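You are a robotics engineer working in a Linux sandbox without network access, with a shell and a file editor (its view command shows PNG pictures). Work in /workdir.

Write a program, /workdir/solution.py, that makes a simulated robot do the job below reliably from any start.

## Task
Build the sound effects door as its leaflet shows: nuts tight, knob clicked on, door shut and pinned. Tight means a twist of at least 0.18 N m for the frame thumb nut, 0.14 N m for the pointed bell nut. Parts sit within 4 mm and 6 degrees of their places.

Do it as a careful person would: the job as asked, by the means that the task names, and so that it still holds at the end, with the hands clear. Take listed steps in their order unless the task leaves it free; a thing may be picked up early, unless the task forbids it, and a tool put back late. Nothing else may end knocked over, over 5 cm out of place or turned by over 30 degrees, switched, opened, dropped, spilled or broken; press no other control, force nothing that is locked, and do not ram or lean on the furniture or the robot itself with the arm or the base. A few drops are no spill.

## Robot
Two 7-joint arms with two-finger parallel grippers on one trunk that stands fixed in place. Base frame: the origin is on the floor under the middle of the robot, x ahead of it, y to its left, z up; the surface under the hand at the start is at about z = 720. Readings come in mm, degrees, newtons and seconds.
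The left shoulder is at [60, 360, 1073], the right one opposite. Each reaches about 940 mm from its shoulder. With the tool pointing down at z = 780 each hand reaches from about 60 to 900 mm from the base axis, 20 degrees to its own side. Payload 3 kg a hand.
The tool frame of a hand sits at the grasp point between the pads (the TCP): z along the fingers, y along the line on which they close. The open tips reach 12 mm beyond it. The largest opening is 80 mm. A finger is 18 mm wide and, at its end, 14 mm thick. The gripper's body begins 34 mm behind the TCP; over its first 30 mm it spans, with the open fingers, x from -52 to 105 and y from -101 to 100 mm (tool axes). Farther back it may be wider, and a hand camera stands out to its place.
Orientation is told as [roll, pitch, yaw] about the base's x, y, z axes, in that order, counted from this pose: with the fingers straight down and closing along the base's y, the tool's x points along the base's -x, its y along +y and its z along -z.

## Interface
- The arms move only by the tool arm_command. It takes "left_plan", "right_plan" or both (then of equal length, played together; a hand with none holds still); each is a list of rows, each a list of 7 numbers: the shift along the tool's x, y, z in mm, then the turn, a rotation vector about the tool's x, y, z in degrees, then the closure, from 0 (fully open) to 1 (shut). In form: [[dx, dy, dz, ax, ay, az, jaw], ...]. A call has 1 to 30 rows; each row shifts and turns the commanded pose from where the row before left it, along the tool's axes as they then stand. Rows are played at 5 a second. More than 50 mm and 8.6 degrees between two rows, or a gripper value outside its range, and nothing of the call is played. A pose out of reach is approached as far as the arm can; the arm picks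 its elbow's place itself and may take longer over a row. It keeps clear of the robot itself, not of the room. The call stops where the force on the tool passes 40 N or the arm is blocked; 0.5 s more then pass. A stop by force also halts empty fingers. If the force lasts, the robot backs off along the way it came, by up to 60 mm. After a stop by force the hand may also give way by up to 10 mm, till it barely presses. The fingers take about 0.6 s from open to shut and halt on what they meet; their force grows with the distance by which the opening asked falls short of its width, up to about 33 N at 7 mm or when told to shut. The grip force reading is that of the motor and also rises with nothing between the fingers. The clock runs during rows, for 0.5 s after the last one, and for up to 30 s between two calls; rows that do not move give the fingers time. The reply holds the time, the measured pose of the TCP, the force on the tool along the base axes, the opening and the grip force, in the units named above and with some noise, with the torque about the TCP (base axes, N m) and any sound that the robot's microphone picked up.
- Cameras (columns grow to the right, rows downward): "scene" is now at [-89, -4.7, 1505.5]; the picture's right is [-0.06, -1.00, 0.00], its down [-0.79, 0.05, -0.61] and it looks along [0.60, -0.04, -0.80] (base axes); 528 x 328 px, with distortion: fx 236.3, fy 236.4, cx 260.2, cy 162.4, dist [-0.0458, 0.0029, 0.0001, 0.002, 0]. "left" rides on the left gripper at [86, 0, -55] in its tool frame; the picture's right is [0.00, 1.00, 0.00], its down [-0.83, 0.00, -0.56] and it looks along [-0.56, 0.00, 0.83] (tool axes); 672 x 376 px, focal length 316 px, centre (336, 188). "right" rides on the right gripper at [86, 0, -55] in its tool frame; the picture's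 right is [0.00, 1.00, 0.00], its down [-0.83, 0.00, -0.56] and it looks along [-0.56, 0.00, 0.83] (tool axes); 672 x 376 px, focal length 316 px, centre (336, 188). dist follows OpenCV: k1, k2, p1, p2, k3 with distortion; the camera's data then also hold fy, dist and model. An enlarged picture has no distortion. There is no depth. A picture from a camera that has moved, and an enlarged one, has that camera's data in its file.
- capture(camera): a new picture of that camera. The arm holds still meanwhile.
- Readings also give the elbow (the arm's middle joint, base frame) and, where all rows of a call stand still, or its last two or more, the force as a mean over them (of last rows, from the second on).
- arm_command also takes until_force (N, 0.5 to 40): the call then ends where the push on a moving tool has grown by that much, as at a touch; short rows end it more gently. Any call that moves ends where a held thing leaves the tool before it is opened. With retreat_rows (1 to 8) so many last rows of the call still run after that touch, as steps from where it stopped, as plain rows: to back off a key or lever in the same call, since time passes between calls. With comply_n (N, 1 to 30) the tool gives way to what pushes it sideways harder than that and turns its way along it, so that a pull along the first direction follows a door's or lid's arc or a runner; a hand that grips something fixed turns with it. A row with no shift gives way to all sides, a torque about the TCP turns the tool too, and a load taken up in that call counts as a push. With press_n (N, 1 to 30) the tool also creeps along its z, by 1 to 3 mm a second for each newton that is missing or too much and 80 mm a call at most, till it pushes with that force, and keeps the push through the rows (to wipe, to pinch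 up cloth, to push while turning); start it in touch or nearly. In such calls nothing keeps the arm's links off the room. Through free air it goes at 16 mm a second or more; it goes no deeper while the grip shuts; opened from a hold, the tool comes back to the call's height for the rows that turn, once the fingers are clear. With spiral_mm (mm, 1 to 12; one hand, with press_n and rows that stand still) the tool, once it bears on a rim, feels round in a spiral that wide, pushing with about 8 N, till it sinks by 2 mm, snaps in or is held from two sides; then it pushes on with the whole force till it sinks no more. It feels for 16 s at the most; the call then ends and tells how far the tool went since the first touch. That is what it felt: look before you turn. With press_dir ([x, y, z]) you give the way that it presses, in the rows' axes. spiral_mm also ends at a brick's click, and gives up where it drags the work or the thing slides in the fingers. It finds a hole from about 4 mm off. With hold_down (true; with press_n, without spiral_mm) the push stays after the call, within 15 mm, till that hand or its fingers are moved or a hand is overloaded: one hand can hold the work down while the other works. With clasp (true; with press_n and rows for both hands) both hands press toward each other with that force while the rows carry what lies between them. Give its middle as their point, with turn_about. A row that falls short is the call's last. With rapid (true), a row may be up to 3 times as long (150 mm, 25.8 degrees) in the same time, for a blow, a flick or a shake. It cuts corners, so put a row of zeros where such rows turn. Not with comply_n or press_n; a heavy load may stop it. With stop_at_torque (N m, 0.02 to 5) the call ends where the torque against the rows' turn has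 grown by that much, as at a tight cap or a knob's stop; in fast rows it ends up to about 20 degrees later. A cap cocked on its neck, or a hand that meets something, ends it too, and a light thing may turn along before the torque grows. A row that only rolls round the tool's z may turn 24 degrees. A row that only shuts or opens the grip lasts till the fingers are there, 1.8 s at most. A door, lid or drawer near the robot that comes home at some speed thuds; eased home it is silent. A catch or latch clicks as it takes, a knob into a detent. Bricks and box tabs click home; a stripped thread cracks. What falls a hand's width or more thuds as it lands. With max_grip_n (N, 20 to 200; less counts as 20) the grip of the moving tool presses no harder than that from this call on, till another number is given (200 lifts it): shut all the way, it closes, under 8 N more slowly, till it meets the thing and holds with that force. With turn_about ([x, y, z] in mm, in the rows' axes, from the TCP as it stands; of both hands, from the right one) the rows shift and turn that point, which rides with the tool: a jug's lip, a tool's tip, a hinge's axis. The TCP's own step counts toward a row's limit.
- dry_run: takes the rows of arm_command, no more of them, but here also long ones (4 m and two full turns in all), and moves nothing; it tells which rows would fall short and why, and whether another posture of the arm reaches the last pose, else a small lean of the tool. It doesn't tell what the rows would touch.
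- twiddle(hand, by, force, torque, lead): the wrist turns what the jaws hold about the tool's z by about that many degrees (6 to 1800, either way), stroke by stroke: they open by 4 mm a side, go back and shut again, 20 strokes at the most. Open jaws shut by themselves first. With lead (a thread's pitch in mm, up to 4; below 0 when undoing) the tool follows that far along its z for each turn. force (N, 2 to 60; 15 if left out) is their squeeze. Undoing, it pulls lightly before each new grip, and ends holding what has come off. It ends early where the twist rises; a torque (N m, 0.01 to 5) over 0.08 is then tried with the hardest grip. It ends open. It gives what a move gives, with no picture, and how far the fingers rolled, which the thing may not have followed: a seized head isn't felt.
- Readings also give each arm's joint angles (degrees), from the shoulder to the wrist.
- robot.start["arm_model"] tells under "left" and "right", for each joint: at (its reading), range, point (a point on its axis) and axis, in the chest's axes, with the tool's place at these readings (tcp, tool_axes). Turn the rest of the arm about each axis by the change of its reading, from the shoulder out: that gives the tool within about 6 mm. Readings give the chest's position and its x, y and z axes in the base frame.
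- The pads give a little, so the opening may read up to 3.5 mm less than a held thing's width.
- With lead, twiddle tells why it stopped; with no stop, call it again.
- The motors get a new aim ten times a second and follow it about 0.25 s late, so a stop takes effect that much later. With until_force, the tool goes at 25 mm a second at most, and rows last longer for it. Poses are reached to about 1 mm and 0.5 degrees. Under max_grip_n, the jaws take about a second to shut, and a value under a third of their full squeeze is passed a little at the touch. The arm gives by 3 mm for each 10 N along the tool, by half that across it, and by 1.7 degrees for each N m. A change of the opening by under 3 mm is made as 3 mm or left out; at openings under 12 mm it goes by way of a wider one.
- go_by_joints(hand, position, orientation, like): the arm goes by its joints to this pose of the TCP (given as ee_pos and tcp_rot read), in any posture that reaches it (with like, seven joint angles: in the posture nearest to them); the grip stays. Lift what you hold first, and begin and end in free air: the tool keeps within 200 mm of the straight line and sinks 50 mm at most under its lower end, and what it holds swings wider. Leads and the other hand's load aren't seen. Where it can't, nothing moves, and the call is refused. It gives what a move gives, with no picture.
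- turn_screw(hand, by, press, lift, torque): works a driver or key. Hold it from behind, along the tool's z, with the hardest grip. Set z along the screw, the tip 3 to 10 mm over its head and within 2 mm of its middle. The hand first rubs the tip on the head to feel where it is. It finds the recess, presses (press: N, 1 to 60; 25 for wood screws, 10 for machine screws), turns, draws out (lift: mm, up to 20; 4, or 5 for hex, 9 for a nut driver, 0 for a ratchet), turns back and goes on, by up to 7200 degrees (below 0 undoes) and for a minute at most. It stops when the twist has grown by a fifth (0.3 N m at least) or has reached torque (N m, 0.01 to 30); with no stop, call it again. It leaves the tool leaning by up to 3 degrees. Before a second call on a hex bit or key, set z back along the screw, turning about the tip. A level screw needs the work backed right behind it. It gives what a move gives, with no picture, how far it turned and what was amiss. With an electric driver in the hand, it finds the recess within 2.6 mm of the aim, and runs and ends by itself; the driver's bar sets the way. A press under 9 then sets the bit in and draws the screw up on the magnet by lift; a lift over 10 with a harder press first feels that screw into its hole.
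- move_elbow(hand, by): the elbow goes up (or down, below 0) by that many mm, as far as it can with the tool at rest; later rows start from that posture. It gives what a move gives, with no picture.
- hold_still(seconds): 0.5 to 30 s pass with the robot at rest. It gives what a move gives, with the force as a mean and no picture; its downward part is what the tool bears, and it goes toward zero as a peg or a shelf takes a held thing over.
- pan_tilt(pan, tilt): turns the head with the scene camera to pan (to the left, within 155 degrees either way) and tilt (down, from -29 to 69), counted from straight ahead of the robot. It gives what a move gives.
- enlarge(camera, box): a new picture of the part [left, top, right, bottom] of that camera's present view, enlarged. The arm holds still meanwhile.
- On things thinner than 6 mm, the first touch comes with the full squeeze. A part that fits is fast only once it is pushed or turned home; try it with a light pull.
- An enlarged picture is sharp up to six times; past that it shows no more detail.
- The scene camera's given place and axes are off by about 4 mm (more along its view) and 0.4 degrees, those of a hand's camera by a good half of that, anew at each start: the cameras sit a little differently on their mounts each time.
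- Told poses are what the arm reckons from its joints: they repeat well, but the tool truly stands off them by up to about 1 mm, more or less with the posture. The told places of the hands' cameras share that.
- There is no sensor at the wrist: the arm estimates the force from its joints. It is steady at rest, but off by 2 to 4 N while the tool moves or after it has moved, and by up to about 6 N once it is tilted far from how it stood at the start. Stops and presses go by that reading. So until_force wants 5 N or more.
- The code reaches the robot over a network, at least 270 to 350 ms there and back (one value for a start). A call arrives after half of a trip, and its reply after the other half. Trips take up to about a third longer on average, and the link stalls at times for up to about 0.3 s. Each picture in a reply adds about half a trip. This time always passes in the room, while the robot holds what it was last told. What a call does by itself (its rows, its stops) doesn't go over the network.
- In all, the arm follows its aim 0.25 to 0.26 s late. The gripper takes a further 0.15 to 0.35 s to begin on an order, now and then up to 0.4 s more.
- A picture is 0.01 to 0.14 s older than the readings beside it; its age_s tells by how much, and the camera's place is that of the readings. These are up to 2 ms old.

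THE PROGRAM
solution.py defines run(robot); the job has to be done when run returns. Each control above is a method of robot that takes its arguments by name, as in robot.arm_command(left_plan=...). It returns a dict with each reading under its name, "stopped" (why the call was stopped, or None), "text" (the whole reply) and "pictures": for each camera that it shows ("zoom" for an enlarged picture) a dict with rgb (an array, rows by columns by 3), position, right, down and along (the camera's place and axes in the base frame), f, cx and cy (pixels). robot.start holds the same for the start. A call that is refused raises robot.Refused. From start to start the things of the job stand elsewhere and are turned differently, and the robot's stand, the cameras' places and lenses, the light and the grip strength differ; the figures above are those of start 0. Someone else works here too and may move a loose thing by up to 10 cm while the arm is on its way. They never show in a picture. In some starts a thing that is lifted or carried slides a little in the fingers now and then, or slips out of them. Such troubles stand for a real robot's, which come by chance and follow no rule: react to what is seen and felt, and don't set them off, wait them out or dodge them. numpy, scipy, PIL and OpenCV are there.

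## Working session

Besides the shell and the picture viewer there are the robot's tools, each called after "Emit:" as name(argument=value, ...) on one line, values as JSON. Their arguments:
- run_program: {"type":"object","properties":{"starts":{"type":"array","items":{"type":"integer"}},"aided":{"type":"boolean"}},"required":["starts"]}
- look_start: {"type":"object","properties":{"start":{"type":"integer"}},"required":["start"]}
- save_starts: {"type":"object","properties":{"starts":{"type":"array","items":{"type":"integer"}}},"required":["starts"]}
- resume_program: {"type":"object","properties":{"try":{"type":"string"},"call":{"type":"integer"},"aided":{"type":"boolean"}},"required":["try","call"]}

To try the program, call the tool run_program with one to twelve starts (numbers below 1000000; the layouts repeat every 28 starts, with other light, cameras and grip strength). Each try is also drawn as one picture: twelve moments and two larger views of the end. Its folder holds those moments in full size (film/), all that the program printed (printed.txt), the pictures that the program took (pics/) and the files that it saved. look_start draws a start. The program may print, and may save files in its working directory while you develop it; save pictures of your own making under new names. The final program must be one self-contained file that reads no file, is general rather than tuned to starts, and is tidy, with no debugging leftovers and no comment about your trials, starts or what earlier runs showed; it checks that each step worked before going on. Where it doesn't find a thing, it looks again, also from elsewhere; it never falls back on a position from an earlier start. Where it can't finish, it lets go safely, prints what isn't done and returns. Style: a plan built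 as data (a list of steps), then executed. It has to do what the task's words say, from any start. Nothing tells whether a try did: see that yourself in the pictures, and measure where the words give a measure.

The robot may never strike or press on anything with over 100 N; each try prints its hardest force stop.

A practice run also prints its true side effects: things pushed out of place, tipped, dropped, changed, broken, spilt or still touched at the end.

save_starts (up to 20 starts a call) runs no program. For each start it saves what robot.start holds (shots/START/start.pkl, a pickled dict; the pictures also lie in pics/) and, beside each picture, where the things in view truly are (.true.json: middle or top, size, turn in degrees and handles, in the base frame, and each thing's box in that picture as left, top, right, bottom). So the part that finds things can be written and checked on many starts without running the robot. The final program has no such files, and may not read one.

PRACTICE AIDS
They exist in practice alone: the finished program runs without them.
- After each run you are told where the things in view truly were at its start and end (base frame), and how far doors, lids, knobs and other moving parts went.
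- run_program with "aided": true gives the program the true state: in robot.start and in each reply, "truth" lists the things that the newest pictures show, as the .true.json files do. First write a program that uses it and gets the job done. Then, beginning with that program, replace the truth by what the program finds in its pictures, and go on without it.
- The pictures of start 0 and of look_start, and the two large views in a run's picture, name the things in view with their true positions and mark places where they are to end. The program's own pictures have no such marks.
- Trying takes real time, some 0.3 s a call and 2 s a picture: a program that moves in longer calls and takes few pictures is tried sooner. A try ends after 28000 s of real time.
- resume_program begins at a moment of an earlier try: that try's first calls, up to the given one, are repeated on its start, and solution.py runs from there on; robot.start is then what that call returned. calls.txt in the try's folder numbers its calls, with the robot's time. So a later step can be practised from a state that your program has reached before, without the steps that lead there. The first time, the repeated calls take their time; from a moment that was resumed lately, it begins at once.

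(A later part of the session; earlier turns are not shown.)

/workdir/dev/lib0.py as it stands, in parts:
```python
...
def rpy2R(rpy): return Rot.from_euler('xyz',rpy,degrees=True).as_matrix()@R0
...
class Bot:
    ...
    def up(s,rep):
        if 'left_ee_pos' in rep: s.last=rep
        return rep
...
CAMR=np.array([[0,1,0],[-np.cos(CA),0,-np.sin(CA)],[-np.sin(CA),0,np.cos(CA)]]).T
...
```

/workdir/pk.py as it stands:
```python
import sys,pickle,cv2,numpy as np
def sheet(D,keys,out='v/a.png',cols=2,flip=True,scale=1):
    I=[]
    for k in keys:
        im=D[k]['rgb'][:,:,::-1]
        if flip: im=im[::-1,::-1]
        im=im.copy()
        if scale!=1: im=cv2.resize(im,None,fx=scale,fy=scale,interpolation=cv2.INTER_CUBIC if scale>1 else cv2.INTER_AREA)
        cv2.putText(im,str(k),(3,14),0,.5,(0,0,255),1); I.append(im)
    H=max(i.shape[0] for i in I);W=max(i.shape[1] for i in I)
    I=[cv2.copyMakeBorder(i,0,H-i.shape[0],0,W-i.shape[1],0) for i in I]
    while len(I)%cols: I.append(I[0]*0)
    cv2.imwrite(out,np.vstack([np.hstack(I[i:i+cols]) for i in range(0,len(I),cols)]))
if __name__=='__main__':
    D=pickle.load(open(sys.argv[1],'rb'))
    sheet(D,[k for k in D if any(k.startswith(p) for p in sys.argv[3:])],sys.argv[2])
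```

View /workdir/v/a.png

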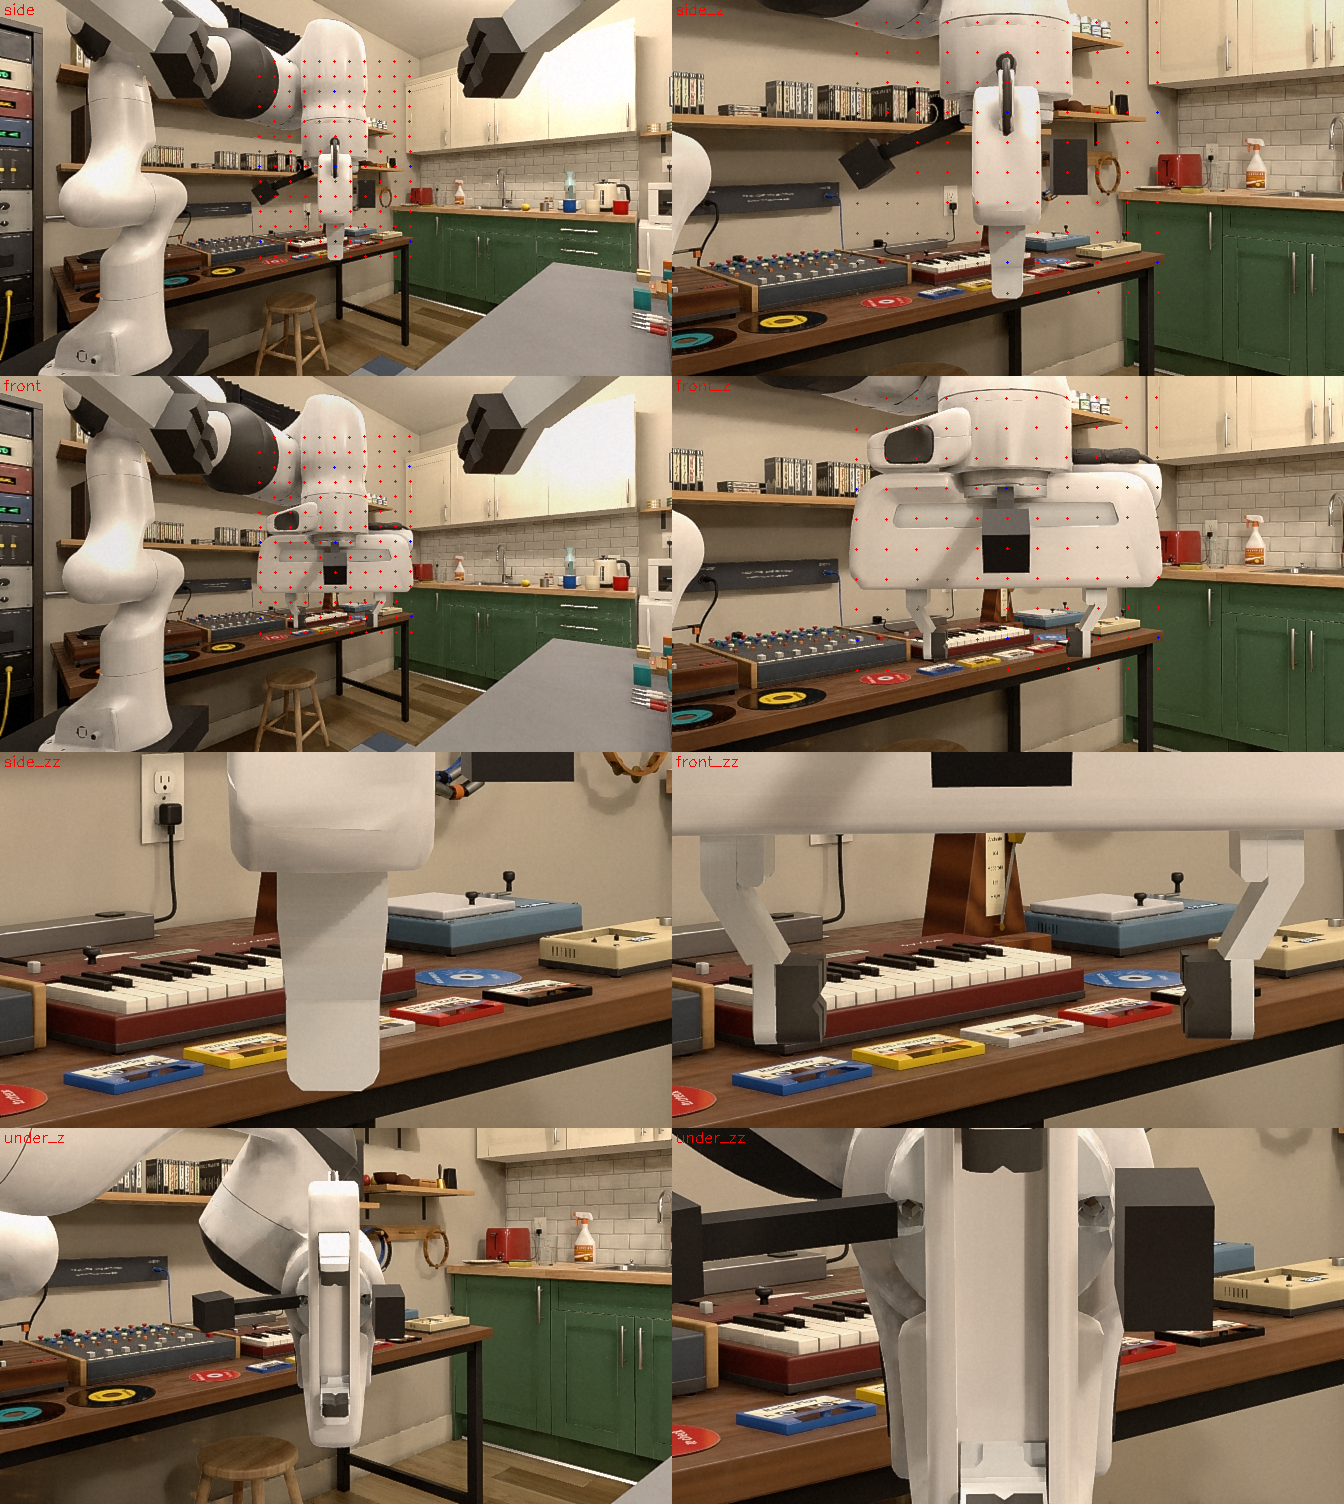

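View /workdir/v/b.png

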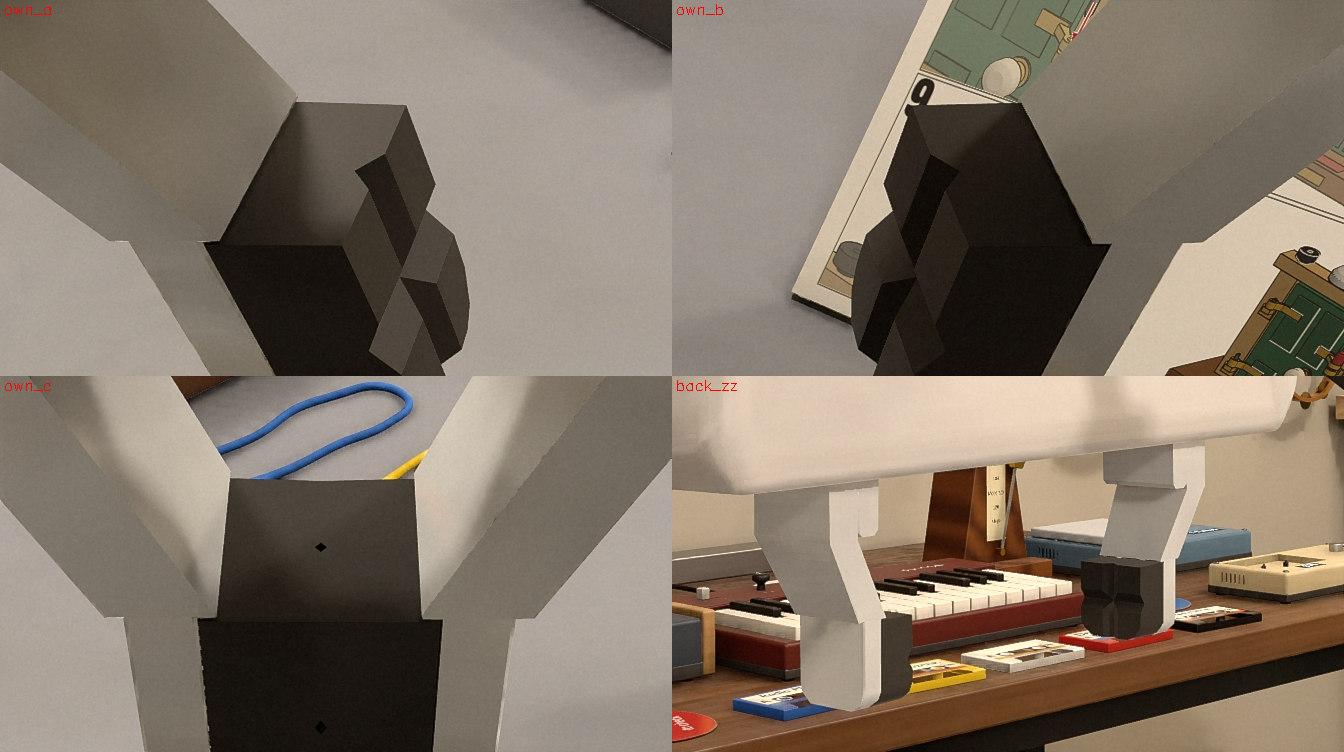

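```bash
cd /workdir; python3 - <<'E'
import pickle,numpy as np
exec(open('dev/lib0.py').read())
np.set_printoptions(precision=2,suppress=True,linewidth=150)
for s in range(8):
    d=pickle.load(open(f'shots/{s}/start.pkl','rb'))
    o=[]
    for h in('left','right'):
        p=d['pictures'][h]; R=rpy2R(d[h+'_tcp_rot']); Rc=np.array([p['right'],p['down'],p['along']]).T
        o+=[R.T@(p['position']-d[h+'_ee_pos']), Rot.from_matrix(CAMR.T@R.T@Rc).as_rotvec(degrees=True)]
    print(s,*o)
# Franka forward kinematics against the readings
def fk(q,side):
    q=np.radians(q); s=1 if side=='right' else -1
    qq=[s*q[0],q[1],s*q[2],-q[3],s*q[4],np.pi-q[5],s*q[6]]
    DH=[(0,0,0),(0,0,-90),(0,316,90),(82.5,0,90),(-82.5,384,-90),(0,0,90),(88,0,90)]
    T=np.eye(4);T[:3,3]=[60,-360*s,1073]
    for (a,dd,al),t in zip(DH,qq):
        A=np.eye(4);A[:3,:3]=Rot.from_euler('x',al,degrees=True).as_matrix();A[:3,3]=[a,0,0]
        B=np.eye(4);B[:3,:3]=Rot.from_euler('z',t).as_matrix();B[2,3]=dd
        T=T@A@B
    return T[:3,3]+T[:3,2]*207,T[:3,:3]
for s in range(4):
    d=pickle.load(open(f'shots/{s}/start.pkl','rb'))
    for h in('left','right'):
        p,R=fk(d['arm_model'][h]['at'],h); print(h,p-d[h+'_ee_pos'],Rot.from_matrix(R.T@rpy2R(d[h+'_tcp_rot'])).as_rotvec(degrees=True),d['arm_model'][h]['range'][6])
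E
```

```text
0 [ 85.4    0.05 -54.65] [-0.1  -0.03  0.01] [ 86.5   0.6 -53.8] [-0.14  0.03 -0.05]
1 [ 85.9  -0.4 -54.8] [-0.28  0.03  0.08] [ 84.6   0.8 -53.6] [-0.32 -0.01  0.  ]
2 [ 85.5   0.2 -54.8] [-0.24  0.01  0.01] [ 86.5   0.  -53.6] [-0.22  0.02  0.04]
3 [ 86.4   0.4 -54.7] [-0.24 -0.05 -0.02] [ 84.9   -1.05 -53.65] [-0.19 -0.01 -0.05]
4 [ 85.7   0.  -54.6] [-0.25 -0.02  0.03] [ 84.9   0.3 -54. ] [-0.3  -0.02  0.05]
5 [ 85.2    0.45 -54.7 ] [-0.24 -0.01 -0.08] [ 87.1  -0.1 -53.6] [-0.25  0.01 -0.06]
6 [ 86.     0.25 -54.65] [-0.25 -0.03  0.04] [ 84.7   -0.45 -53.5 ] [-0.22 -0.09  0.03]
7 [ 85.8    0.05 -54.6 ] [-0.15 -0.07 -0.01] [ 84.6   0.  -54.2] [-0.13 -0.01 -0.06]
left [-0.12  0.09 -0.12] [  0.07  -0.03 179.96] [-209.0, 119.0]
right [-0.04 -0.22  0.08] [   0.03   -0.02 -179.98] [-209.0, 119.0]
left [-0.06  0.    0.1 ] [  0.02   0.06 179.96] [-209.0, 119.0]
right [-0.07  0.05 -0.15] [   0.      0.06 -179.98] [-209.0, 119.0]
left [-0.09 -0.09  0.04] [   0.02    0.01 -179.97] [-209.0, 119.0]
right [ 0.03 -0.04 -0.11] [   0.02   -0.01 -179.97] [-209.0, 119.0]
left [-0.09  0.1   0.06] [ -0.07  -0.03 179.94] [-209.0, 119.0]
right [-0.15 -0.26 -0.13] [  -0.04    0.02 -179.99] [-209.0, 119.0]
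```

```bash
cd /workdir; mkdir -p src; cat > src/00_head.py <<'E'
"""Builds the sound effects door as its leaflet shows.

Lengths are in mm and angles in degrees; poses are 4x4 matrices in the base frame.
Seen from the front of the finished door, a part's x points right, y back and z up.
"""
import itertools

import cv2
import numpy as np
from scipy.spatial.transform import Rotation

E
cat > src/10_geometry.py <<'E'

# ---------------------------------------------------------------- geometry

X, Y, Z = np.eye(3)
TABLE_Z = 720.0
TOOL_DOWN = np.diag([-1.0, 1.0, -1.0, 1.0])


def unit(v):
    v = np.asarray(v, float)
    return v / np.maximum(np.linalg.norm(v, axis=-1, keepdims=True), 1e-12)


def dot(a, b):
    return np.einsum("...i,...i->...", a, b)


def frame(rotation=np.eye(3), position=(0, 0, 0)):
    pose = np.eye(4)
    pose[:3, :3], pose[:3, 3] = rotation, position
    return pose


def shift(*xyz):
    return frame(position=xyz[0] if len(xyz) == 1 else xyz)


def turn(axis, degrees):
    return frame(Rotation.from_rotvec(unit(axis) * degrees, degrees=True).as_matrix())


def inv(pose):
    return frame(pose[:3, :3].T, -pose[:3, :3].T @ pose[:3, 3])


def apply(pose, points):
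    return np.asarray(points, float) @ pose[:3, :3].T + pose[:3, 3]


def twist(pose):
    """A pose as its shift and its rotation vector."""
    return np.r_[pose[:3, 3], Rotation.from_matrix(pose[:3, :3]).as_rotvec(degrees=True)]


def from_twist(six):
    return frame(Rotation.from_rotvec(six[3:], degrees=True).as_matrix(), six[:3])


def gap(a, b):
    """The distance and the angle between two poses."""
    step = twist(inv(a) @ b)
    return np.linalg.norm(step[:3]), np.linalg.norm(step[3:])


def angle_between(a, b):
    return np.degrees(np.arccos(np.clip(dot(unit(a), unit(b)), -1, 1)))


def align(a, b):
    """The smallest turn that takes direction a to direction b."""
    axis = np.cross(a, b)
    if np.linalg.norm(axis) < 1e-9:
        axis = np.cross(a, X if abs(unit(a)[0]) < 0.9 else Y)
    return turn(axis, angle_between(a, b))


def heading(degrees):
    return np.array([np.cos(np.radians(degrees)), np.sin(np.radians(degrees)), 0.0])


def azimuth(v):
    return np.degrees(np.arctan2(v[1], v[0]))

E
cat > src/20_shapes.py <<'E'

# ---------------------------------------------------------------- shapes


class Shape:
    """A rigid thing made of boxes, turned bodies and flat outlines.

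    An edge sample holds its point, its tangent, the normals of the two faces that
    meet there, the radius by which it is rounded and whether it shows as a crease.
    A solid holds its pose, its half size and whether it is round about its z.
    """

    PITCH = 0.8

    def __init__(self):
        self.edges = np.zeros((0, 14))
        self.cones = []
        self.solids = []

    def _add(self, points, tangents, normal1, normal2, rounding, crease):
        columns = [points, tangents, normal1, normal2, [rounding, crease]]
        rows = [np.broadcast_to(c, (len(points), np.shape(c)[-1])) for c in columns]
        self.edges = np.vstack([self.edges, np.hstack(rows)])

    def line(self, a, b, normal1, normal2, rounding=0.0, crease=1.0):
        length = np.linalg.norm(b - a)
        if length > 2.0:
            along = np.arange(0.8, length - 0.7, self.PITCH)[:, None]
            self._add(a + along * unit(b - a), unit(b - a), normal1, normal2, rounding, crease)
        return self

    def box(self, low, high, rounding=0.0, at=np.eye(4), edges=True):
        low, high = np.array(low, float), np.array(high, float)
        pose, half = at @ shift((low + high) / 2), (high - low) / 2
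        self.solids.append((pose, half, False))
        axes, inner = pose[:3, :3].T, half - rounding
        for i, s, t in itertools.product(range(3 if edges else 0), (-1, 1), (-1, 1)):
            j, k = (i + 1) % 3, (i + 2) % 3
            middle = pose[:3, 3] + s * inner[j] * axes[j] + t * inner[k] * axes[k]
            self.line(middle - inner[i] * axes[i], middle + inner[i] * axes[i],
                      s * axes[j], t * axes[k], rounding, 0.4 if rounding else 1.0)
        return self

    def outline(self, low, high):
        """A flat rectangle that faces up or to the front."""
        low, high = np.array(low, float), np.array(high, float)
        normal = Z if low[2] == high[2] else -Y
        across = (high - low) * X
        corners = [low, low + across, high, high - across]
        for a, b in zip(corners, corners[1:] + corners[:1]):
            self.line(a, b, normal, normal)
        return self

    def ring(self, radius, height, normal1=(0, 1), normal2=(0, 1), at=np.eye(4), crease=1.0):
        """A circle round the z of at; the normals are given as (outward, upward)."""
        angles = np.linspace(0, 2 * np.pi, int(2 * np.pi * radius / self.PITCH) + 6, endpoint=False)
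        out = np.c_[np.cos(angles), np.sin(angles), 0 * angles] @ at[:3, :3].T
        axis = at[:3, 2]
        self._add(at[:3, 3] + radius * out + height * axis, np.cross(axis, out),
                  normal1[0] * out + normal1[1] * axis, normal2[0] * out + normal2[1] * axis, 0.0, crease)
        return self

    def lathe(self, profile, at=np.eye(4)):
        """A turned body; its profile of (radius, height) runs from the bottom up."""
        profile = np.array(profile, float)
        steps = np.diff(profile, axis=0)
        normals = [(0, -1), *unit(np.c_[steps[:, 1], -steps[:, 0]]), (0, 1)]
        for (radius, height), below, above in zip(profile, normals, normals[1:]):
            self.ring(radius, height, below, above, at, float(angle_between(below, above) > 55))
        for a, b, normal in zip(profile, profile[1:], normals[1:]):
            if b[1] - a[1] > 0.4:
                self.cones.append((at, a, b, normal))
                radius = (a[0] + b[0]) / 2
                half = np.array([radius, radius, (b[1] - a[1]) / 2])
                self.solids.append((at @ shift(0, 0, (a[1] + b[1]) / 2), half, True))
        return self

    def contour(self, eye):
        """Points, tangents, outward directions and weights of the edges that face the eye."""
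        point, tangent, normal1, normal2 = (self.edges[:, i:i + 3] for i in (0, 3, 6, 9))
        sight = unit(eye - point)
        facing1, facing2 = dot(normal1, sight), dot(normal2, sight)
        crease = (facing1 > 0) & (facing2 > 0)
        across = unit(np.cross(tangent, sight))
        across *= np.where(dot(across, normal1 + normal2) < 0, -1, 1)[:, None]
        point = point + self.edges[:, 12:13] * np.where(crease[:, None], unit(normal1 + normal2), across)
        weight = np.where(crease, self.edges[:, 13], 1.0) * (np.maximum(facing1, facing2) > 0.05)
        weight = weight * (np.abs(dot(tangent, sight)) < 0.97)
        found = [np.c_[point, tangent, weight][weight > 0]]
        for at, a, b, normal in self.cones:
            local = apply(inv(at), eye)
            cosine = (normal @ a - normal[1] * local[2]) / max(normal[0] * np.hypot(*local[:2]), 1e-9)
            length = np.linalg.norm(b - a)
            if abs(cosine) < 0.97 and length > 1.5:
                along = np.arange(0.5, length - 0.4, self.PITCH)[:, None] / length
                for side in (-1, 1):
                    out = heading(azimuth(local) + side * np.degrees(np.arccos(cosine)))
                    ends = apply(at, [a[0] * out + a[1] * Z, b[0] * out + b[1] * Z])
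                    run = ends[1] - ends[0]
                    found.append(np.c_[ends[0] + along * run, along * 0 + unit(run), along * 0 + 1])
        found = np.vstack(found)
        return found[:, :3], found[:, 3:6], found[:, 6]

    def placed(self, pose):
        return [(pose @ at, half, is_round) for at, half, is_round in self.solids]


def hidden(points, eye, solids, grown=-0.35):
    """Which points a solid hides from the eye."""
    blocked = np.zeros(len(points), bool)
    rays = points - eye
    lengths = np.linalg.norm(rays, axis=1)
    for pose, half, is_round in solids:
        half = np.maximum(half + grown, 0.05)
        to_solid = pose[:3, 3] - eye
        near = np.flatnonzero(to_solid @ to_solid - (rays @ to_solid / lengths) ** 2 < half @ half)
        if not len(near):
            continue
        origin, ray = apply(inv(pose), eye), rays[near] @ pose[:3, :3] + 1e-9
        first, second = (-half - origin) / ray, (half - origin) / ray
        enter, leave = np.minimum(first, second), np.maximum(first, second)
        if is_round:
            a, b = dot(ray[:, :2], ray[:, :2]), ray[:, :2] @ origin[:2]
            square = b * b - a * (origin[:2] @ origin[:2] - half[0] ** 2)
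            root = np.sqrt(np.maximum(square, 0))
            enter[:, :2], leave[:, :2] = ((-b - root) / a)[:, None], ((-b + root) / a)[:, None]
        enter, leave = enter.max(axis=1), leave.min(axis=1)
        blocked[near] |= (enter < leave) & (leave > 0) & (enter < 1)
    return blocked

E
cat > src/40_picture.py <<'E'

# ---------------------------------------------------------------- pictures


class Picture:
    """A picture without distortion, with the told pose of its camera."""

    def __init__(self, data, camera):
        self.camera, self.rgb = camera, data["rgb"]
        self.f, self.centre = data["f"], np.array([data["cx"], data["cy"]]) - 0.5
        axes = Rotation.from_matrix(np.array([data["right"], data["down"], data["along"]]).T)
        self.told = frame(axes.as_matrix(), data["position"])
        self.size = np.array(self.rgb.shape[1::-1])
        self._smooth = {}

    def pixels(self, local):
        return local[..., :2] / np.maximum(local[..., 2:], 1.0) * self.f + self.centre

    def shows(self, pixels, border=0):
        return np.all((pixels >= border) & (pixels <= self.size - 1 - border), axis=-1)

    def smooth(self, sigma):
        if sigma not in self._smooth:
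            lifted = np.sqrt(self.rgb.astype(np.float32) + 12) * 22
            self._smooth[sigma] = cv2.GaussianBlur(lifted, (0, 0), sigma)
        return self._smooth[sigma]

    def edges_near(self, pixels, normals, reach):
        """Offsets and strengths of the strongest colour steps along each normal."""
        step = max(0.5, reach / 16)
        image = self.smooth(0.7 if step < 1 else 1.4)
        offsets = np.arange(-reach - 2 * step, reach + 2.1 * step, step)
        tangents = normals[:, ::-1] * (1, -1)
        profile = 0
        for slide in (-1.5, 0, 1.5):
            at = (pixels + slide * tangents)[:, None] + offsets[None, :, None] * normals[:, None]
            profile = profile + cv2.remap(image, at.astype(np.float32), None, cv2.INTER_CUBIC,
                                          borderMode=cv2.BORDER_REPLICATE) / 3
        slope = np.linalg.norm(profile[:, 2:] - profile[:, :-2], axis=2) / (2 * min(step, 1.0))
        before, middle, after = slope[:, :-2], slope[:, 1:-1], slope[:, 2:]
        strength = np.where((middle >= before) & (middle > after), middle, 0)
        between = 0.5 * (after - before) / np.maximum(2 * middle - before - after, 1e-6)
        best = np.argsort(-strength, axis=1)[:, :4]
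        found = offsets[2:-2] + step * np.clip(between, -0.5, 0.5)
        return np.take_along_axis(found, best, 1), np.take_along_axis(strength, best, 1)

E
cat > dev/dims.py <<'E'
import sys,pickle
exec(open('/workdir/src/00_head.py').read()+open('/workdir/src/10_geometry.py').read()+open('/workdir/src/20_shapes.py').read()+open('/workdir/src/40_picture.py').read())
np.set_printoptions(precision=2,suppress=True,linewidth=170)
D=pickle.load(open('/workdir/runs/005_start0/survey0.pkl','rb'))
def ray(k,u,v,ox=0,oy=0):
    """u,v in the flipped picture as shown"""
    p=Picture(D[k],''); u=671-(u-ox); v=375-(v-oy)
    return p.told[:3,3], p.told[:3,:3]@np.r_[(np.array([u,v])-p.centre)/p.f,1]
def onplane(T,axis,val,k,u,v,ox=0,oy=0):
    o,d=ray(k,u,v,ox,oy); o=apply(inv(T),o); d=d@T[:3,:3]
    return o+d*(val-o[axis])/d[axis]
E
cat > /tmp/m1.py <<'E'
exec(open('/workdir/dev/dims.py').read())
LIE=turn(X,-90)
def post(c,yaw): return shift(c[0],c[1],734)@turn(Z,yaw)@LIE
T=post((702,124),-131)
print('hinge post')
for lab,y,k,uv,o in [('tenon',-10,'hp_top_z0',[(810,157),(809,242)],(672,0)),('body',-14,'hp_top_z0',[(942,140),(940,263)],(672,0)),('plate',-15,'hp_top_z0',[(969,170),(968,258),(1040,171)],(672,0)),
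 ('block',-27.5,'hp_top_z0',[(996,201),(1028,255)],(672,0)),('pin',-22.5,'hp_top_z0',[(1127,229),(1080,217),(1080,240)],(672,0)),
 ('plate',-15,'hp_top_z2',[(783,551),(782,638),(852,551)],(672,376)),('block',-27.5,'hp_top_z2',[(834,581),(865,636)],(672,376)),('pin',-22.5,'hp_top_z2',[(933,608)],(672,376)),('body',-14,'hp_top_z2',[(1061,523),(1061,645)],(672,376)),('stud',0,'hp_top_z2',[(1168,585),(1100,573),(1100,597)],(672,376))]:
    print(lab,*[onplane(T,1,y,k,*p,*o) for p in uv])
T=post((361,-147),-125)
print('latch post')
for lab,y,k,uv,o in [('tenon',-10,'lp_top_z0',[(817,162),(817,247)],(672,0)),('body',-14,'lp_top_z0',[(947,144),(947,266)],(672,0)),('strip',4,'lp_top_z0',[(986,111)],(672,0)),
 ('plate',-15,'lp_top_z1',[(297,527),(297,613),(392,613)],(0,376)),('eye',-28,'lp_top_z1',[(360,528),(401,601)],(0,376)),('strip',4,'lp_top_z2',[(1025,491)],(672,376)),('body',-14,'lp_top_z2',[(1063,525),(1063,646)],(672,376)),('stud',0,'lp_top_z2',[(1170,586)],(672,376))]:
    print(lab,*[onplane(T,1,y,k,*p,*o) for p in uv])
T=shift(622,-24,760)@turn(Z,-140)
print('plinth',*[onplane(T,2,0,'pl_obl_z0',*p) for p in [(272,172),(386,173),(368,259),(249,259),(130,39)]],*[onplane(T,2,0,'pl_obl_z1',*p,672,0) for p in [(944,175),(1058,175),(1078,262),(959,261),(1204,43)]])
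T=shift(518,-286,728)@turn(Z,-141)
print('door')
for lab,y,k,uv,o in [('top',-5,'door_f',[(264,110),(394,110),(380,250)],(0,0)),('strap',-6.5,'door_f_z0',[(983,193),(1087,225),(1246,258),(1246,292)],(672,0)),('panels',-5.5,'door_f_z0',[(1006,124),(1139,123),(1142,339),(1177,124),(1306,124)],(672,0)),
 ('strap',-6.5,'door_f_z1',[(315,576),(403,599),(547,392),(547,425),(631,392)],(0,376)),('rose',-7,'door_f_z1',[(520,513),(587,513),(553,541)],(0,376)),('corner',-5,'door_f_z1',[(312,637),(606,636)],(0,376)),
 ('knuckle',-14,'door_f_z0',[(926,206),(903,207),(950,207)],(672,0)),('knuckle',-14,'door_f_z1',[(269,591)],(0,376)),('eye',-19,'door_f_z2',[(1079,533),(1052,533),(1106,533),(1064,533),(1095,533)],(672,376)),('spindle',-19,'door_f_z2',[(946,642)],(672,376))]:
    print(lab,*[onplane(T,1,y,k,*p,*o) for p in uv])
E
python3 /tmp/m1.py
```

```text
hinge post
tenon [  -7.02  -10.   -114.46] [  12.46  -10.   -114.33]
body [-10.53 -14.   -82.63] [ 17.12 -14.   -82.73]
plate [ -3.69 -15.   -76.1 ] [ 15.98 -15.   -76.09] [ -3.43 -15.   -60.19]
block [  3.5  -27.5  -65.79] [ 14.86 -27.5  -58.95]
pin [  9.5  -22.5  -39.16] [  6.9  -22.5  -49.31] [ 11.85 -22.5  -49.27]
plate [ -2.63 -15.    17.26] [ 16.8  -15.    16.94] [ -2.6 -15.   32.7]
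block [  4.29 -27.5   26.99] [ 15.85 -27.5   33.41]
pin [ 10.08 -22.5   48.92]
body [ -8.85 -14.    79.95] [ 18.53 -14.    79.5 ]
stud [  5.01   0.   110.5 ] [ 2.11  0.   94.29] [ 7.85  0.   94.19]
latch post
tenon [  -5.89  -10.   -114.68] [  13.83  -10.   -114.27]
body [ -9.82 -14.   -83.01] [ 17.98 -14.   -82.58]
strip [-19.43   4.   -80.3 ]
plate [ -8.2  -15.    -8.79] [ 11.32 -15.    -8.74] [ 11.29 -15.    12.79]
eye [ -7.09 -28.     5.13] [  8.47 -28.    13.87]
strip [-18.41   4.    79.43]
body [ -8.68 -14.    81.82] [ 18.89 -14.    81.47]
stud [  5.1    0.   112.99]
plinth [-79.54  20.62   0.  ] [-59.79  20.4    0.  ] [-60.     0.96   0.  ] [-79.63   0.95   0.  ] [-112.47   54.67    0.  ] [57.5  19.97  0.  ] [77.21 19.98  0.  ] [76.96  0.36  0.  ] [57.37  0.57  0.  ] [110.53  53.68   0.  ]
door
top [-54.26  -5.   150.85] [ 49.83  -5.   151.13] [51.75 -5.   -7.01]
strap [-51.12  -6.5  119.25] [-22.03  -6.5  108.94] [24.74 -6.5  97.87] [25.3  -6.5  85.78]
panels [-42.7   -5.5  139.79] [ -6.37  -5.5  140.18] [-6.74 -5.5  67.23] [  4.    -5.5  139.91] [ 39.24  -5.5  140.01]
strap [-51.4  -6.5  23.8] [-21.73  -6.5   13.13] [24.58 -6.5  97.51] [25.12 -6.5  85.77] [49.6  -6.5  97.59]
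rose [17.88 -7.   51.9 ] [39.64 -7.   51.97] [29.19 -7.   40.07]
corner [-55.59  -5.    -7.2 ] [50.81 -5.   -6.38]
knuckle [-65.75 -14.   119.04] [-72.2  -14.   118.71] [-59.12 -14.   118.75]
knuckle [-65.78 -14.    23.84]
eye [ 64.92 -19.    94.77] [ 57.13 -19.    94.74] [ 72.71 -19.    94.79] [ 60.59 -19.    94.75] [ 69.54 -19.    94.78]
spindle [ 28.62 -19.    53.91]
```

```bash
cd /workdir; cat > src/45_fit.py <<'E'

# ---------------------------------------------------------------- fitting shapes to pictures


class Unknown:
    """A pose to be refined, with the spread (mm, degrees, own axes) of its first guess."""

    def __init__(self, pose, spread):
        self.guess, self.pose = pose, pose
        self.stiffness = np.diag(1 / np.square(np.maximum(spread, 1e-3)))
        self.error = np.array(spread, float)


def chain_pose(chain):
    """The product of a list of poses and unknown poses."""
    pose = np.eye(4)
    for link in chain:
        pose = pose @ getattr(link, "pose", link)
    return pose


def chain_slopes(chain, points, directions):
    """How far each unknown's twist moves the points along the directions."""
    pose = np.eye(4)
    for link in chain:
        pose = pose @ getattr(link, "pose", link)
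        if isinstance(link, Unknown):
            arm, along = apply(inv(pose), points), directions @ pose[:3, :3]
            yield link, np.c_[along, np.radians(np.cross(arm, along))]


class Match:
    """The visible edges of one shape in one picture, and the colour steps found near them."""

    def __init__(self, picture, eye_chain, shape, chain, solids, reach_mm):
        self.picture, self.eye_chain, self.chain = picture, eye_chain, chain
        eye, pose = chain_pose(eye_chain), chain_pose(chain)
        points, tangents, weights = shape.contour(apply(inv(pose), eye[:3, 3]))
        local = apply(inv(eye) @ pose, points)
        keep = np.flatnonzero((local[:, 2] > 20) & picture.shows(picture.pixels(local), 5))
        self.mm = np.median(local[keep, 2]) / picture.f if len(keep) else 1.0
        stride = max(1, int(3 * self.mm / Shape.PITCH), len(keep) // 700)
        keep = keep[::stride]
        keep = keep[~hidden(apply(pose, points[keep]), eye[:3, 3], solids)]
        self.points, self.weights = points[keep], weights[keep]
        if len(keep):
            self.origins = picture.pixels(local[keep])
            ahead = picture.pixels(apply(inv(eye) @ pose, self.points + 0.1 * tangents[keep]))
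            self.normals = unit(ahead - self.origins)[:, ::-1] * (1, -1)
            self.reach = float(np.clip(reach_mm / self.mm, 2.5, 48))
            self.offsets, strengths = picture.edges_near(self.origins, self.normals, self.reach)
            self.trust = strengths ** 2 / (strengths ** 2 + 25) * (strengths > 2.5)
            self.trust *= np.sqrt(strengths / np.maximum(strengths[:, :1], 1e-6))

    def misses(self):
        """How far (pixels) each found step lies from where its edge is now expected."""
        local = apply(inv(chain_pose(self.eye_chain)) @ chain_pose(self.chain), self.points)
        moved = dot(self.picture.pixels(local) - self.origins, self.normals)
        return self.offsets - moved[:, None], local

    def equations(self, narrowing):
        misses, local = self.misses()
        width = max(self.reach * narrowing, 0.8, 0.12 / self.mm)
        fits = self.trust / (1 + (misses / width) ** 2) ** 2
        pick = np.argmax(fits, axis=1)[:, None]
        miss, weight = np.take_along_axis(misses, pick, 1)[:, 0], np.take_along_axis(fits, pick, 1)[:, 0]
        eye, pose = chain_pose(self.eye_chain), chain_pose(self.chain)
        per_mm = np.c_[self.normals, -dot(self.normals, local[:, :2]) / local[:, 2]] * self.picture.f / local[:, 2:]
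        points, directions = apply(pose, self.points), per_mm @ eye[:3, :3].T
        slopes = [*chain_slopes(self.chain, points, directions),
                  *chain_slopes(self.eye_chain, points, -directions)]
        noise = 0.4 + 0.15 / self.mm
        return slopes, miss, weight * self.weights * min(1.0, 150 / len(miss)) / noise ** 2

    def agreement(self):
        """The weight of the edges that were found where expected, and of all edges."""
        close = np.abs(self.misses()[0]) < max(1.0, 0.35 / self.mm)
        return self.weights @ np.any(close & (self.trust > 0.3), axis=1), self.weights.sum()


def fit(views, items, blockers=(), reaches=(5, 2.5, 1.2, 0.8)):
    """Refines all unknown poses so that the shapes' edges lie on the pictures' edges.

    views holds (picture, chain of its camera, solids that hide things in it alone, own items),
    items holds (shape, chain). Returns for each item the share of its edges that were found.
    """
    chains = [v[1] for v in views] + [c for v in views for _, c in v[3]] + [c for _, c in items]
    unknowns = list({id(u): u for chain in chains for u in chain if isinstance(u, Unknown)}.values())
    column = {id(u): slice(6 * i, 6 * i + 6) for i, u in enumerate(unknowns)}
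    for reach in reaches:
        solids = list(blockers) + [s for shape, chain in items for s in shape.placed(chain_pose(chain))]
        matches = [(i, Match(picture, eye_chain, shape, chain, solids + extra, reach))
                   for picture, eye_chain, extra, own in views
                   for i, (shape, chain) in enumerate(list(items) + list(own))]
        matches = [(i, match) for i, match in matches if len(match.points)]
        for narrowing in (0.8, 0.5, 0.35, 0.25, 0.2, 0.2):
            normal, pull = np.zeros((6 * len(unknowns),) * 2), np.zeros(6 * len(unknowns))
            for u in unknowns:
                normal[column[id(u)], column[id(u)]] = u.stiffness
                pull[column[id(u)]] = -u.stiffness @ twist(inv(u.guess) @ u.pose)
            for _, match in matches:
                slopes, miss, weight = match.equations(narrowing)
                rows = np.zeros((len(miss), len(pull)))
                for u, slope in slopes:
                    rows[:, column[id(u)]] += slope
                normal += rows.T @ (rows * weight[:, None])
                pull += rows.T @ (miss * weight)
            step = np.linalg.solve(normal, pull)
            for u in unknowns:
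                u.pose = u.pose @ from_twist(step[column[id(u)]])
    errors = np.sqrt(np.diag(np.linalg.inv(normal)))
    for u in unknowns:
        u.error = errors[column[id(u)]]
    totals = [sum((np.array(m.agreement()) for j, m in matches if j == i), np.zeros(2)) for i in range(len(items))]
    return [found / max(expected, 10.0) for found, expected in totals]

E
cat > dev/model0.py <<'E'
DIM=dict(px=115.,py=62.5,sx=68.5,sy=10.5,sw=10.3,matx=45.,mat0=-52.,mat1=-22.,
 tw=10.,tl=32.,bw=14.,bl=165.,stud=195.,sr=3.,rb=1.0,
 hp0=6.5,hp1=22.5,hpx0=-7.,hpx1=13.,hpt=1.,hx=6.,hy=-22.,hbw=5.5,hb0=16.5,hb1=23.5,hby=-27.5,pr=2.5,p0=44.,hd=95.,p1=133.,
 lp0=75.,lp1=97.,lpx0=-12.,lpx1=8.,ex=-4.,ey=-28.,er=8.,eh=4.5,e0=89.,e1=98.,stx=-23.,sty=5.,st0=2.5,st1=162.5,
 lx=98.,lw=14.,lh=16.,lhr=3.8,plr=7.,plh=38.,lst=53.,
 dw=53.5,dh=157.,dt=5.,kx=-63.,ky=-13.,kr=6.5,kh=4.,k0=20.,k1=31.,dex=66.,dey=-19.,der=8.,deh=4.8,de0=95.,de1=102.,rx=31.,rz=59.,rr=11.,rt=2.,spl=-19.,spr=3.,
 s0=20.,s1=31.,sxe=-19.5,hs0=93.,hs1=105.,hsx=27.)
def plinth(d):
    s=Shape().box((-d['px'],-d['py'],-38),(d['px'],d['py'],0),1.0)
    for x in(-d['sx'],d['sx']): s.outline((x-d['sw'],d['sy']-d['sw'],0),(x+d['sw'],d['sy']+d['sw'],0))
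    s.outline((-d['matx'],d['mat0'],0.5),(d['matx'],d['mat1'],0.5))
    return s
def post(d):
    s=Shape().box((-d['bw'],-d['bw'],0),(d['bw'],d['bw'],d['bl']),d['rb']).box((-d['tw'],-d['tw'],-d['tl']),(d['tw'],d['tw'],1),d['rb'])
    return s.lathe([(d['sr'],d['bl']),(d['sr'],d['stud']-1.5),(d['sr']-1.2,d['stud'])])
def hinge(d):
    s=post(d)
    for dz,top in((0,d['p0']),(d['hd'],d['p1'])):
        s.box((d['hpx0'],-14-d['hpt'],d['hp0']+dz),(d['hpx1'],-14,d['hp1']+dz))
        s.box((d['hx']-d['hbw'],d['hby'],d['hb0']+dz),(d['hx']+d['hbw'],-14,d['hb1']+dz),0.5)
        s.lathe([(d['pr'],d['hb1']+dz),(d['pr'],top-2),(d['pr']-1.2,top)],shift(d['hx'],d['hy'],0))
    return s
def latch(d):
    s=post(d).box((d['stx'],d['sty'],d['st0']),(-13,14,d['st1']),0.5).box((d['lpx0'],-15,d['lp0']),(d['lpx1'],-14,d['lp1']))
    at=shift(d['ex'],d['ey'],0)
    return s.lathe([(d['er'],d['e0']),(d['er'],d['e1'])],at).ring(d['eh'],d['e1'],at=at).ring(d['eh'],d['e0'],(0,-1),(0,-1),at)
def lintel(d):
    s=Shape().box((-d['lx'],-d['lw'],0),(d['lx'],d['lw'],d['lh']))
    for x in(-d['sx'],d['sx']): s.ring(d['lhr'],d['lh'],at=shift(x,0,0))
    return s.lathe([(d['plr'],d['lh']),(d['plr'],d['plh']-1),(d['plr']-1,d['plh'])]).lathe([(3,d['plh']),(3,d['lst']-1.5),(2,d['lst'])]).ring(2,d['lst'])
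def door(d):
    s=Shape().box((-d['dw'],-d['dt'],0),(d['dw'],d['dt'],d['dh']),0.7)
    at=shift(d['kx'],d['ky'],0)
    for dz in(0,d['hd']):
        s.lathe([(d['kr'],d['k0']+dz),(d['kr'],d['k1']+dz)],at).ring(d['kh'],d['k1']+dz,at=at)
        s.box((-50,-6.5,d['s0']+dz),(d['sxe'],-5,d['s1']+dz))
    at=shift(d['dex'],d['dey'],0)
    s.lathe([(d['der'],d['de0']),(d['der'],d['de1'])],at).ring(d['deh'],d['de1'],at=at)
    s.box((d['hsx'],-6.5,d['hs0']),(52,-5,d['hs1']))
    at=shift(d['rx'],0,d['rz'])@turn(X,90)
    s.lathe([(d['rr'],5),(d['rr'],5+d['rt'])],at).lathe([(d['spr'],7),(d['spr'],-d['spl']-1),(d['spr']-1,-d['spl'])],at)
    return s
E
cat >> dev/dims.py <<'E'
exec(open('/workdir/src/45_fit.py').read())
def overlay(picture,eye_chain,items,blockers=(),k=1):
    im=cv2.resize(picture.rgb,None,fx=k,fy=k,interpolation=cv2.INTER_CUBIC)
    solids=list(blockers)+[s for sh,ch in items for s in sh.placed(chain_pose(ch))]
    for sh,ch in items:
        m=Match(picture,eye_chain,sh,ch,solids,1.0)
        if not len(m.points): continue
        ok=np.any((np.abs(m.misses()[0])<max(1,.35/m.mm))&(m.trust>.3),axis=1)
        for p,o in zip(m.origins,ok):
            x,y=np.round((p+.5)*k-.5).astype(int); im[y,x]=(0,255,255) if o else (255,0,0); im[y-1,x]=im[y,x]; im[y,x-1]=im[y,x]
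    return dict(rgb=im)
E
cat > /tmp/m2.py <<'E'
exec(open('/workdir/dev/dims.py').read()); exec(open('/workdir/dev/model0.py').read())
from pk import sheet
import time
LIE=turn(X,-90)
def lying(c,yaw): return shift(c[0],c[1],734)@turn(Z,yaw)@LIE@shift(0,0,-81.5)
flat=(3,3,.05,.02,.02,1); ly=(3,.05,3,.02,1,.02)
U=dict(plinth=Unknown(shift(622,-24,760)@turn(Z,-140),flat),hinge=Unknown(lying((702,124),-131),ly),latch=Unknown(lying((361,-147),-125)@shift(4.5,0,0),ly),
 lintel=Unknown(shift(456,-131,720)@turn(Z,-43),flat),door=Unknown(shift(518,-286,728)@turn(Z,-141),(3,3,.05,1,.02,1)))
B=dict(plinth=plinth,hinge=hinge,latch=latch,lintel=lintel,door=door)
mount={h:Unknown(np.eye(4),(3,3,3,.3,.3,.3)) for h in('left','right')}
views={};wob={}
for k,p in D.items():
    st=k.split('_z')[0]; h='right' if k[:2] in('lp','li') else 'left'
    if st in('nut','bnut','dome','knob','pin','block') and '_z' in k: continue
    P=Picture(p,h); wob.setdefault(st,Unknown(np.eye(4),(.5,.5,.5,.04,.04,.04)))
    views[k]=(P,[P.told,mount[h],wob[st]],[],[])
items=[(B[n](DIM),[U[n]]) for n in U]
t=time.time()
print(fit([v for k,v in views.items() if '_z' not in k],items,reaches=(8,5,3,2)),time.time()-t)
for h in mount: print(h,twist(mount[h].pose),mount[h].error)
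print(fit(list(views.values()),items,reaches=(3,2,1)),time.time()-t)
for h in mount: print(h,twist(mount[h].pose),mount[h].error)
for k in wob: print(k,twist(wob[k].pose))
pickle.dump((U,mount,wob),open('/tmp/fit1.pkl','wb'))
ks=['hp_side_z0','hp_top_z2','lp_side_z1','lp_end_z1','door_f_z1','door_f_z2','pl_top','li_side_z0']
sheet({k:overlay(views[k][0],views[k][1],items) for k in ks},ks)
E
PYTHONPATH=. python3 /tmp/m2.py
```

```text
Traceback (most recent call last):
  File "/tmp/m2.py", line 1, in <module>
    exec(open('/workdir/dev/dims.py').read()); exec(open('/workdir/dev/model0.py').read())
    ~~~~^^^^^^^^^^^^^^^^^^^^^^^^^^^^^^^^^^^^^
  File "<string>", line 2, in <module>
  File "<string>", line 8, in <module>
ModuleNotFoundError: No module named 'cv2'
```

View /workdir/v/a.png

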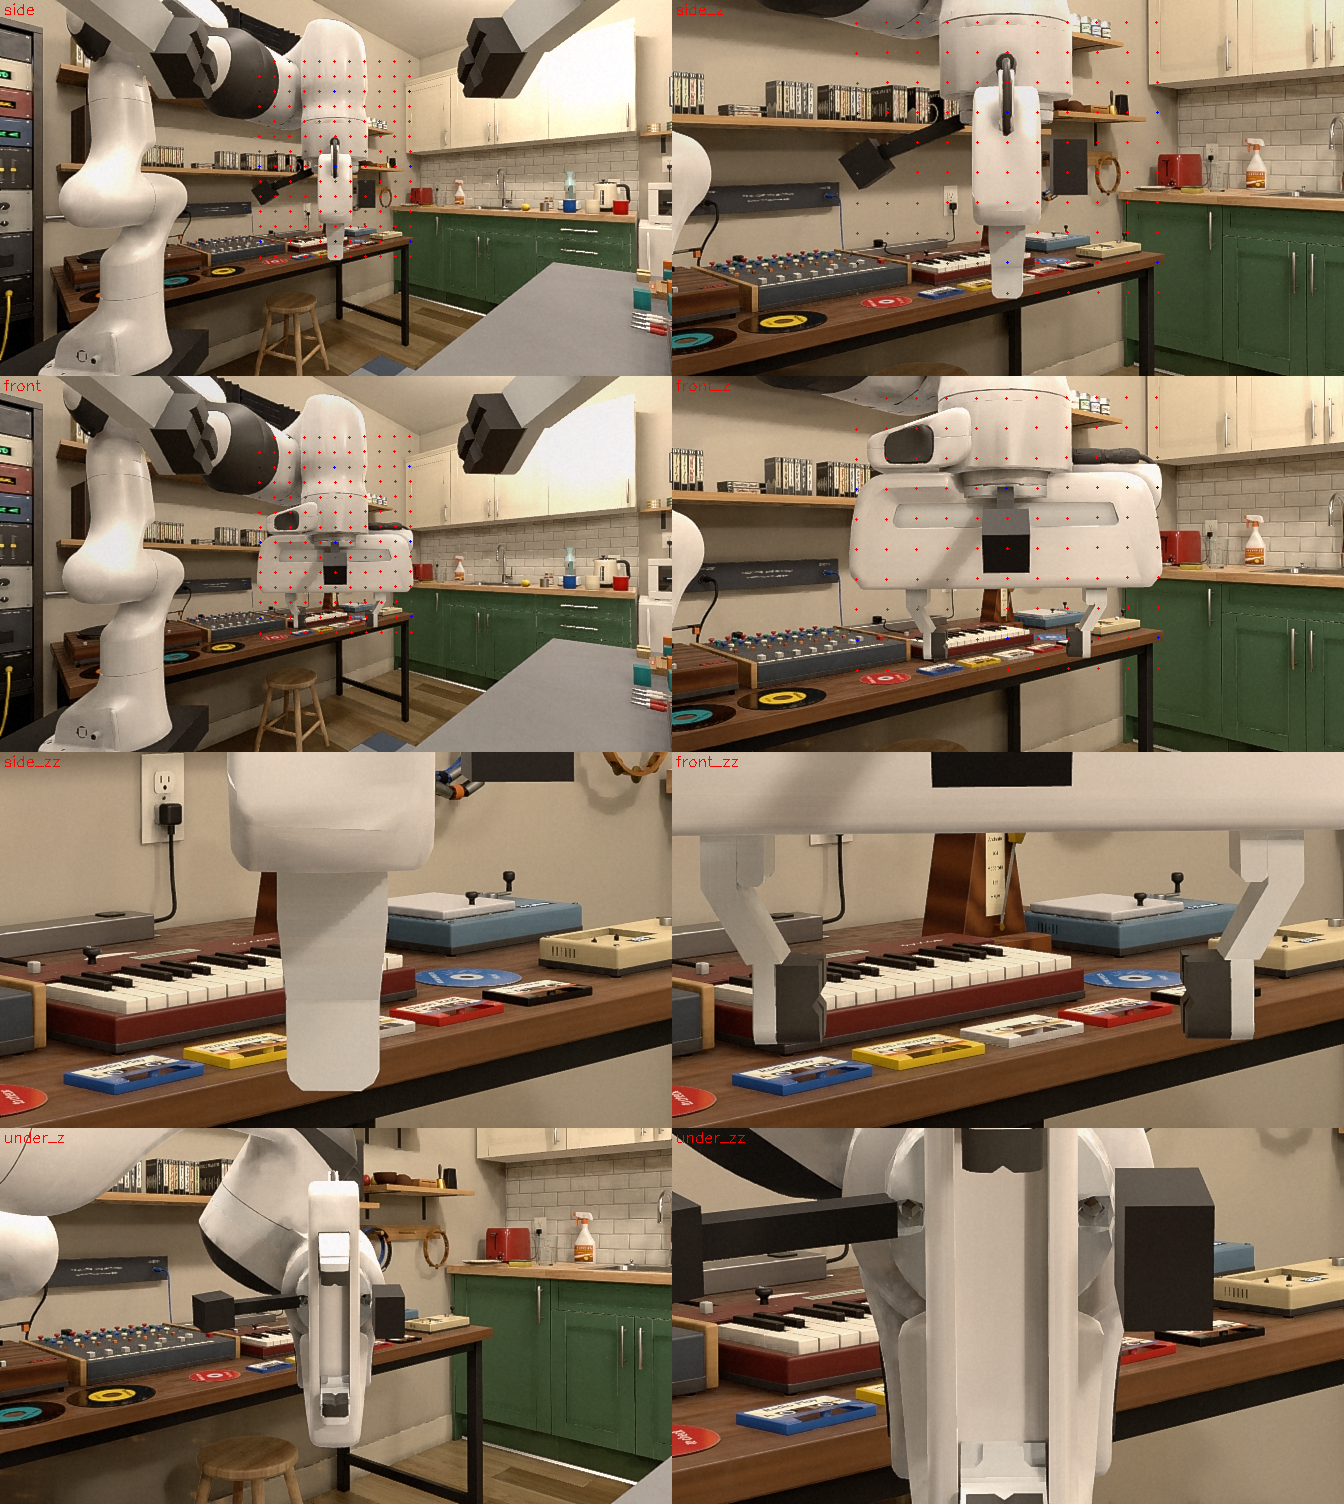

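```bash
cd /workdir; sed -i 's/^import sys,pickle/import sys,pickle; sys.path.append("\/workdir")/' dev/dims.py; python3 /tmp/m2.py
```

```text
[np.float64(0.7934127540294325), np.float64(0.9282656635101831), np.float64(0.8385521775926045), np.float64(0.855595667870036), np.float64(0.6039761593729589)] 3.0008544921875
left [-1.04  3.58 -2.78 -0.01 -0.08  0.08] [0.24 0.22 0.19 0.03 0.03 0.03]
right [ 0.46  0.32 -0.81  0.13 -0.19  0.18] [0.35 0.29 0.25 0.03 0.03 0.04]
[np.float64(0.7939803637534204), np.float64(0.9164859942762987), np.float64(0.705304063617881), np.float64(0.7385327535418712), np.float64(0.552909473315222)] 7.622467517852783
left [-0.98  3.42 -3.02 -0.07 -0.08  0.05] [0.23 0.21 0.18 0.02 0.03 0.03]
right [-0.   -0.43 -0.1   0.03 -0.17  0.1 ] [0.33 0.28 0.24 0.03 0.03 0.04]
hp_top [-0.79  0.6   0.28 -0.   -0.   -0.02]
hp_side [-0.23 -0.22 -0.01  0.24  0.02  0.  ]
pl_top [ 0.38 -0.44 -0.24 -0.01  0.07 -0.04]
pl_obl [ 0.24 -0.2  -0.28 -0.11 -0.01  0.07]
nut [ 2.06 -3.07  1.36  0.08  0.1   0.07]
bnut [-0.    0.41 -0.22 -0.02  0.   -0.01]
dome [ 0.38  0.86  0.73 -0.   -0.01 -0.04]
knob [ 0.33  0.08  0.85 -0.05  0.    0.01]
pin [-0.23  0.27 -0.59 -0.04 -0.06  0.09]
block [-0.13  0.45  0.36 -0.01  0.04 -0.07]
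door_f [-1.35  1.01 -1.19 -0.05 -0.11  0.02]
door_t [-0.7   0.35 -1.11 -0.02 -0.06 -0.09]
lp_top [-0.06 -0.48  0.27  0.01 -0.01 -0.02]
lp_side [ 0.26 -0.48 -0.24 -0.04 -0.03  0.06]
lp_end [-0.45  1.19  0.4  -0.02  0.06  0.06]
li_top [ 0.04 -0.19  0.24  0.04  0.01 -0.09]
li_side [ 0.2  -0.06 -0.67  0.02 -0.03 -0.01]
```

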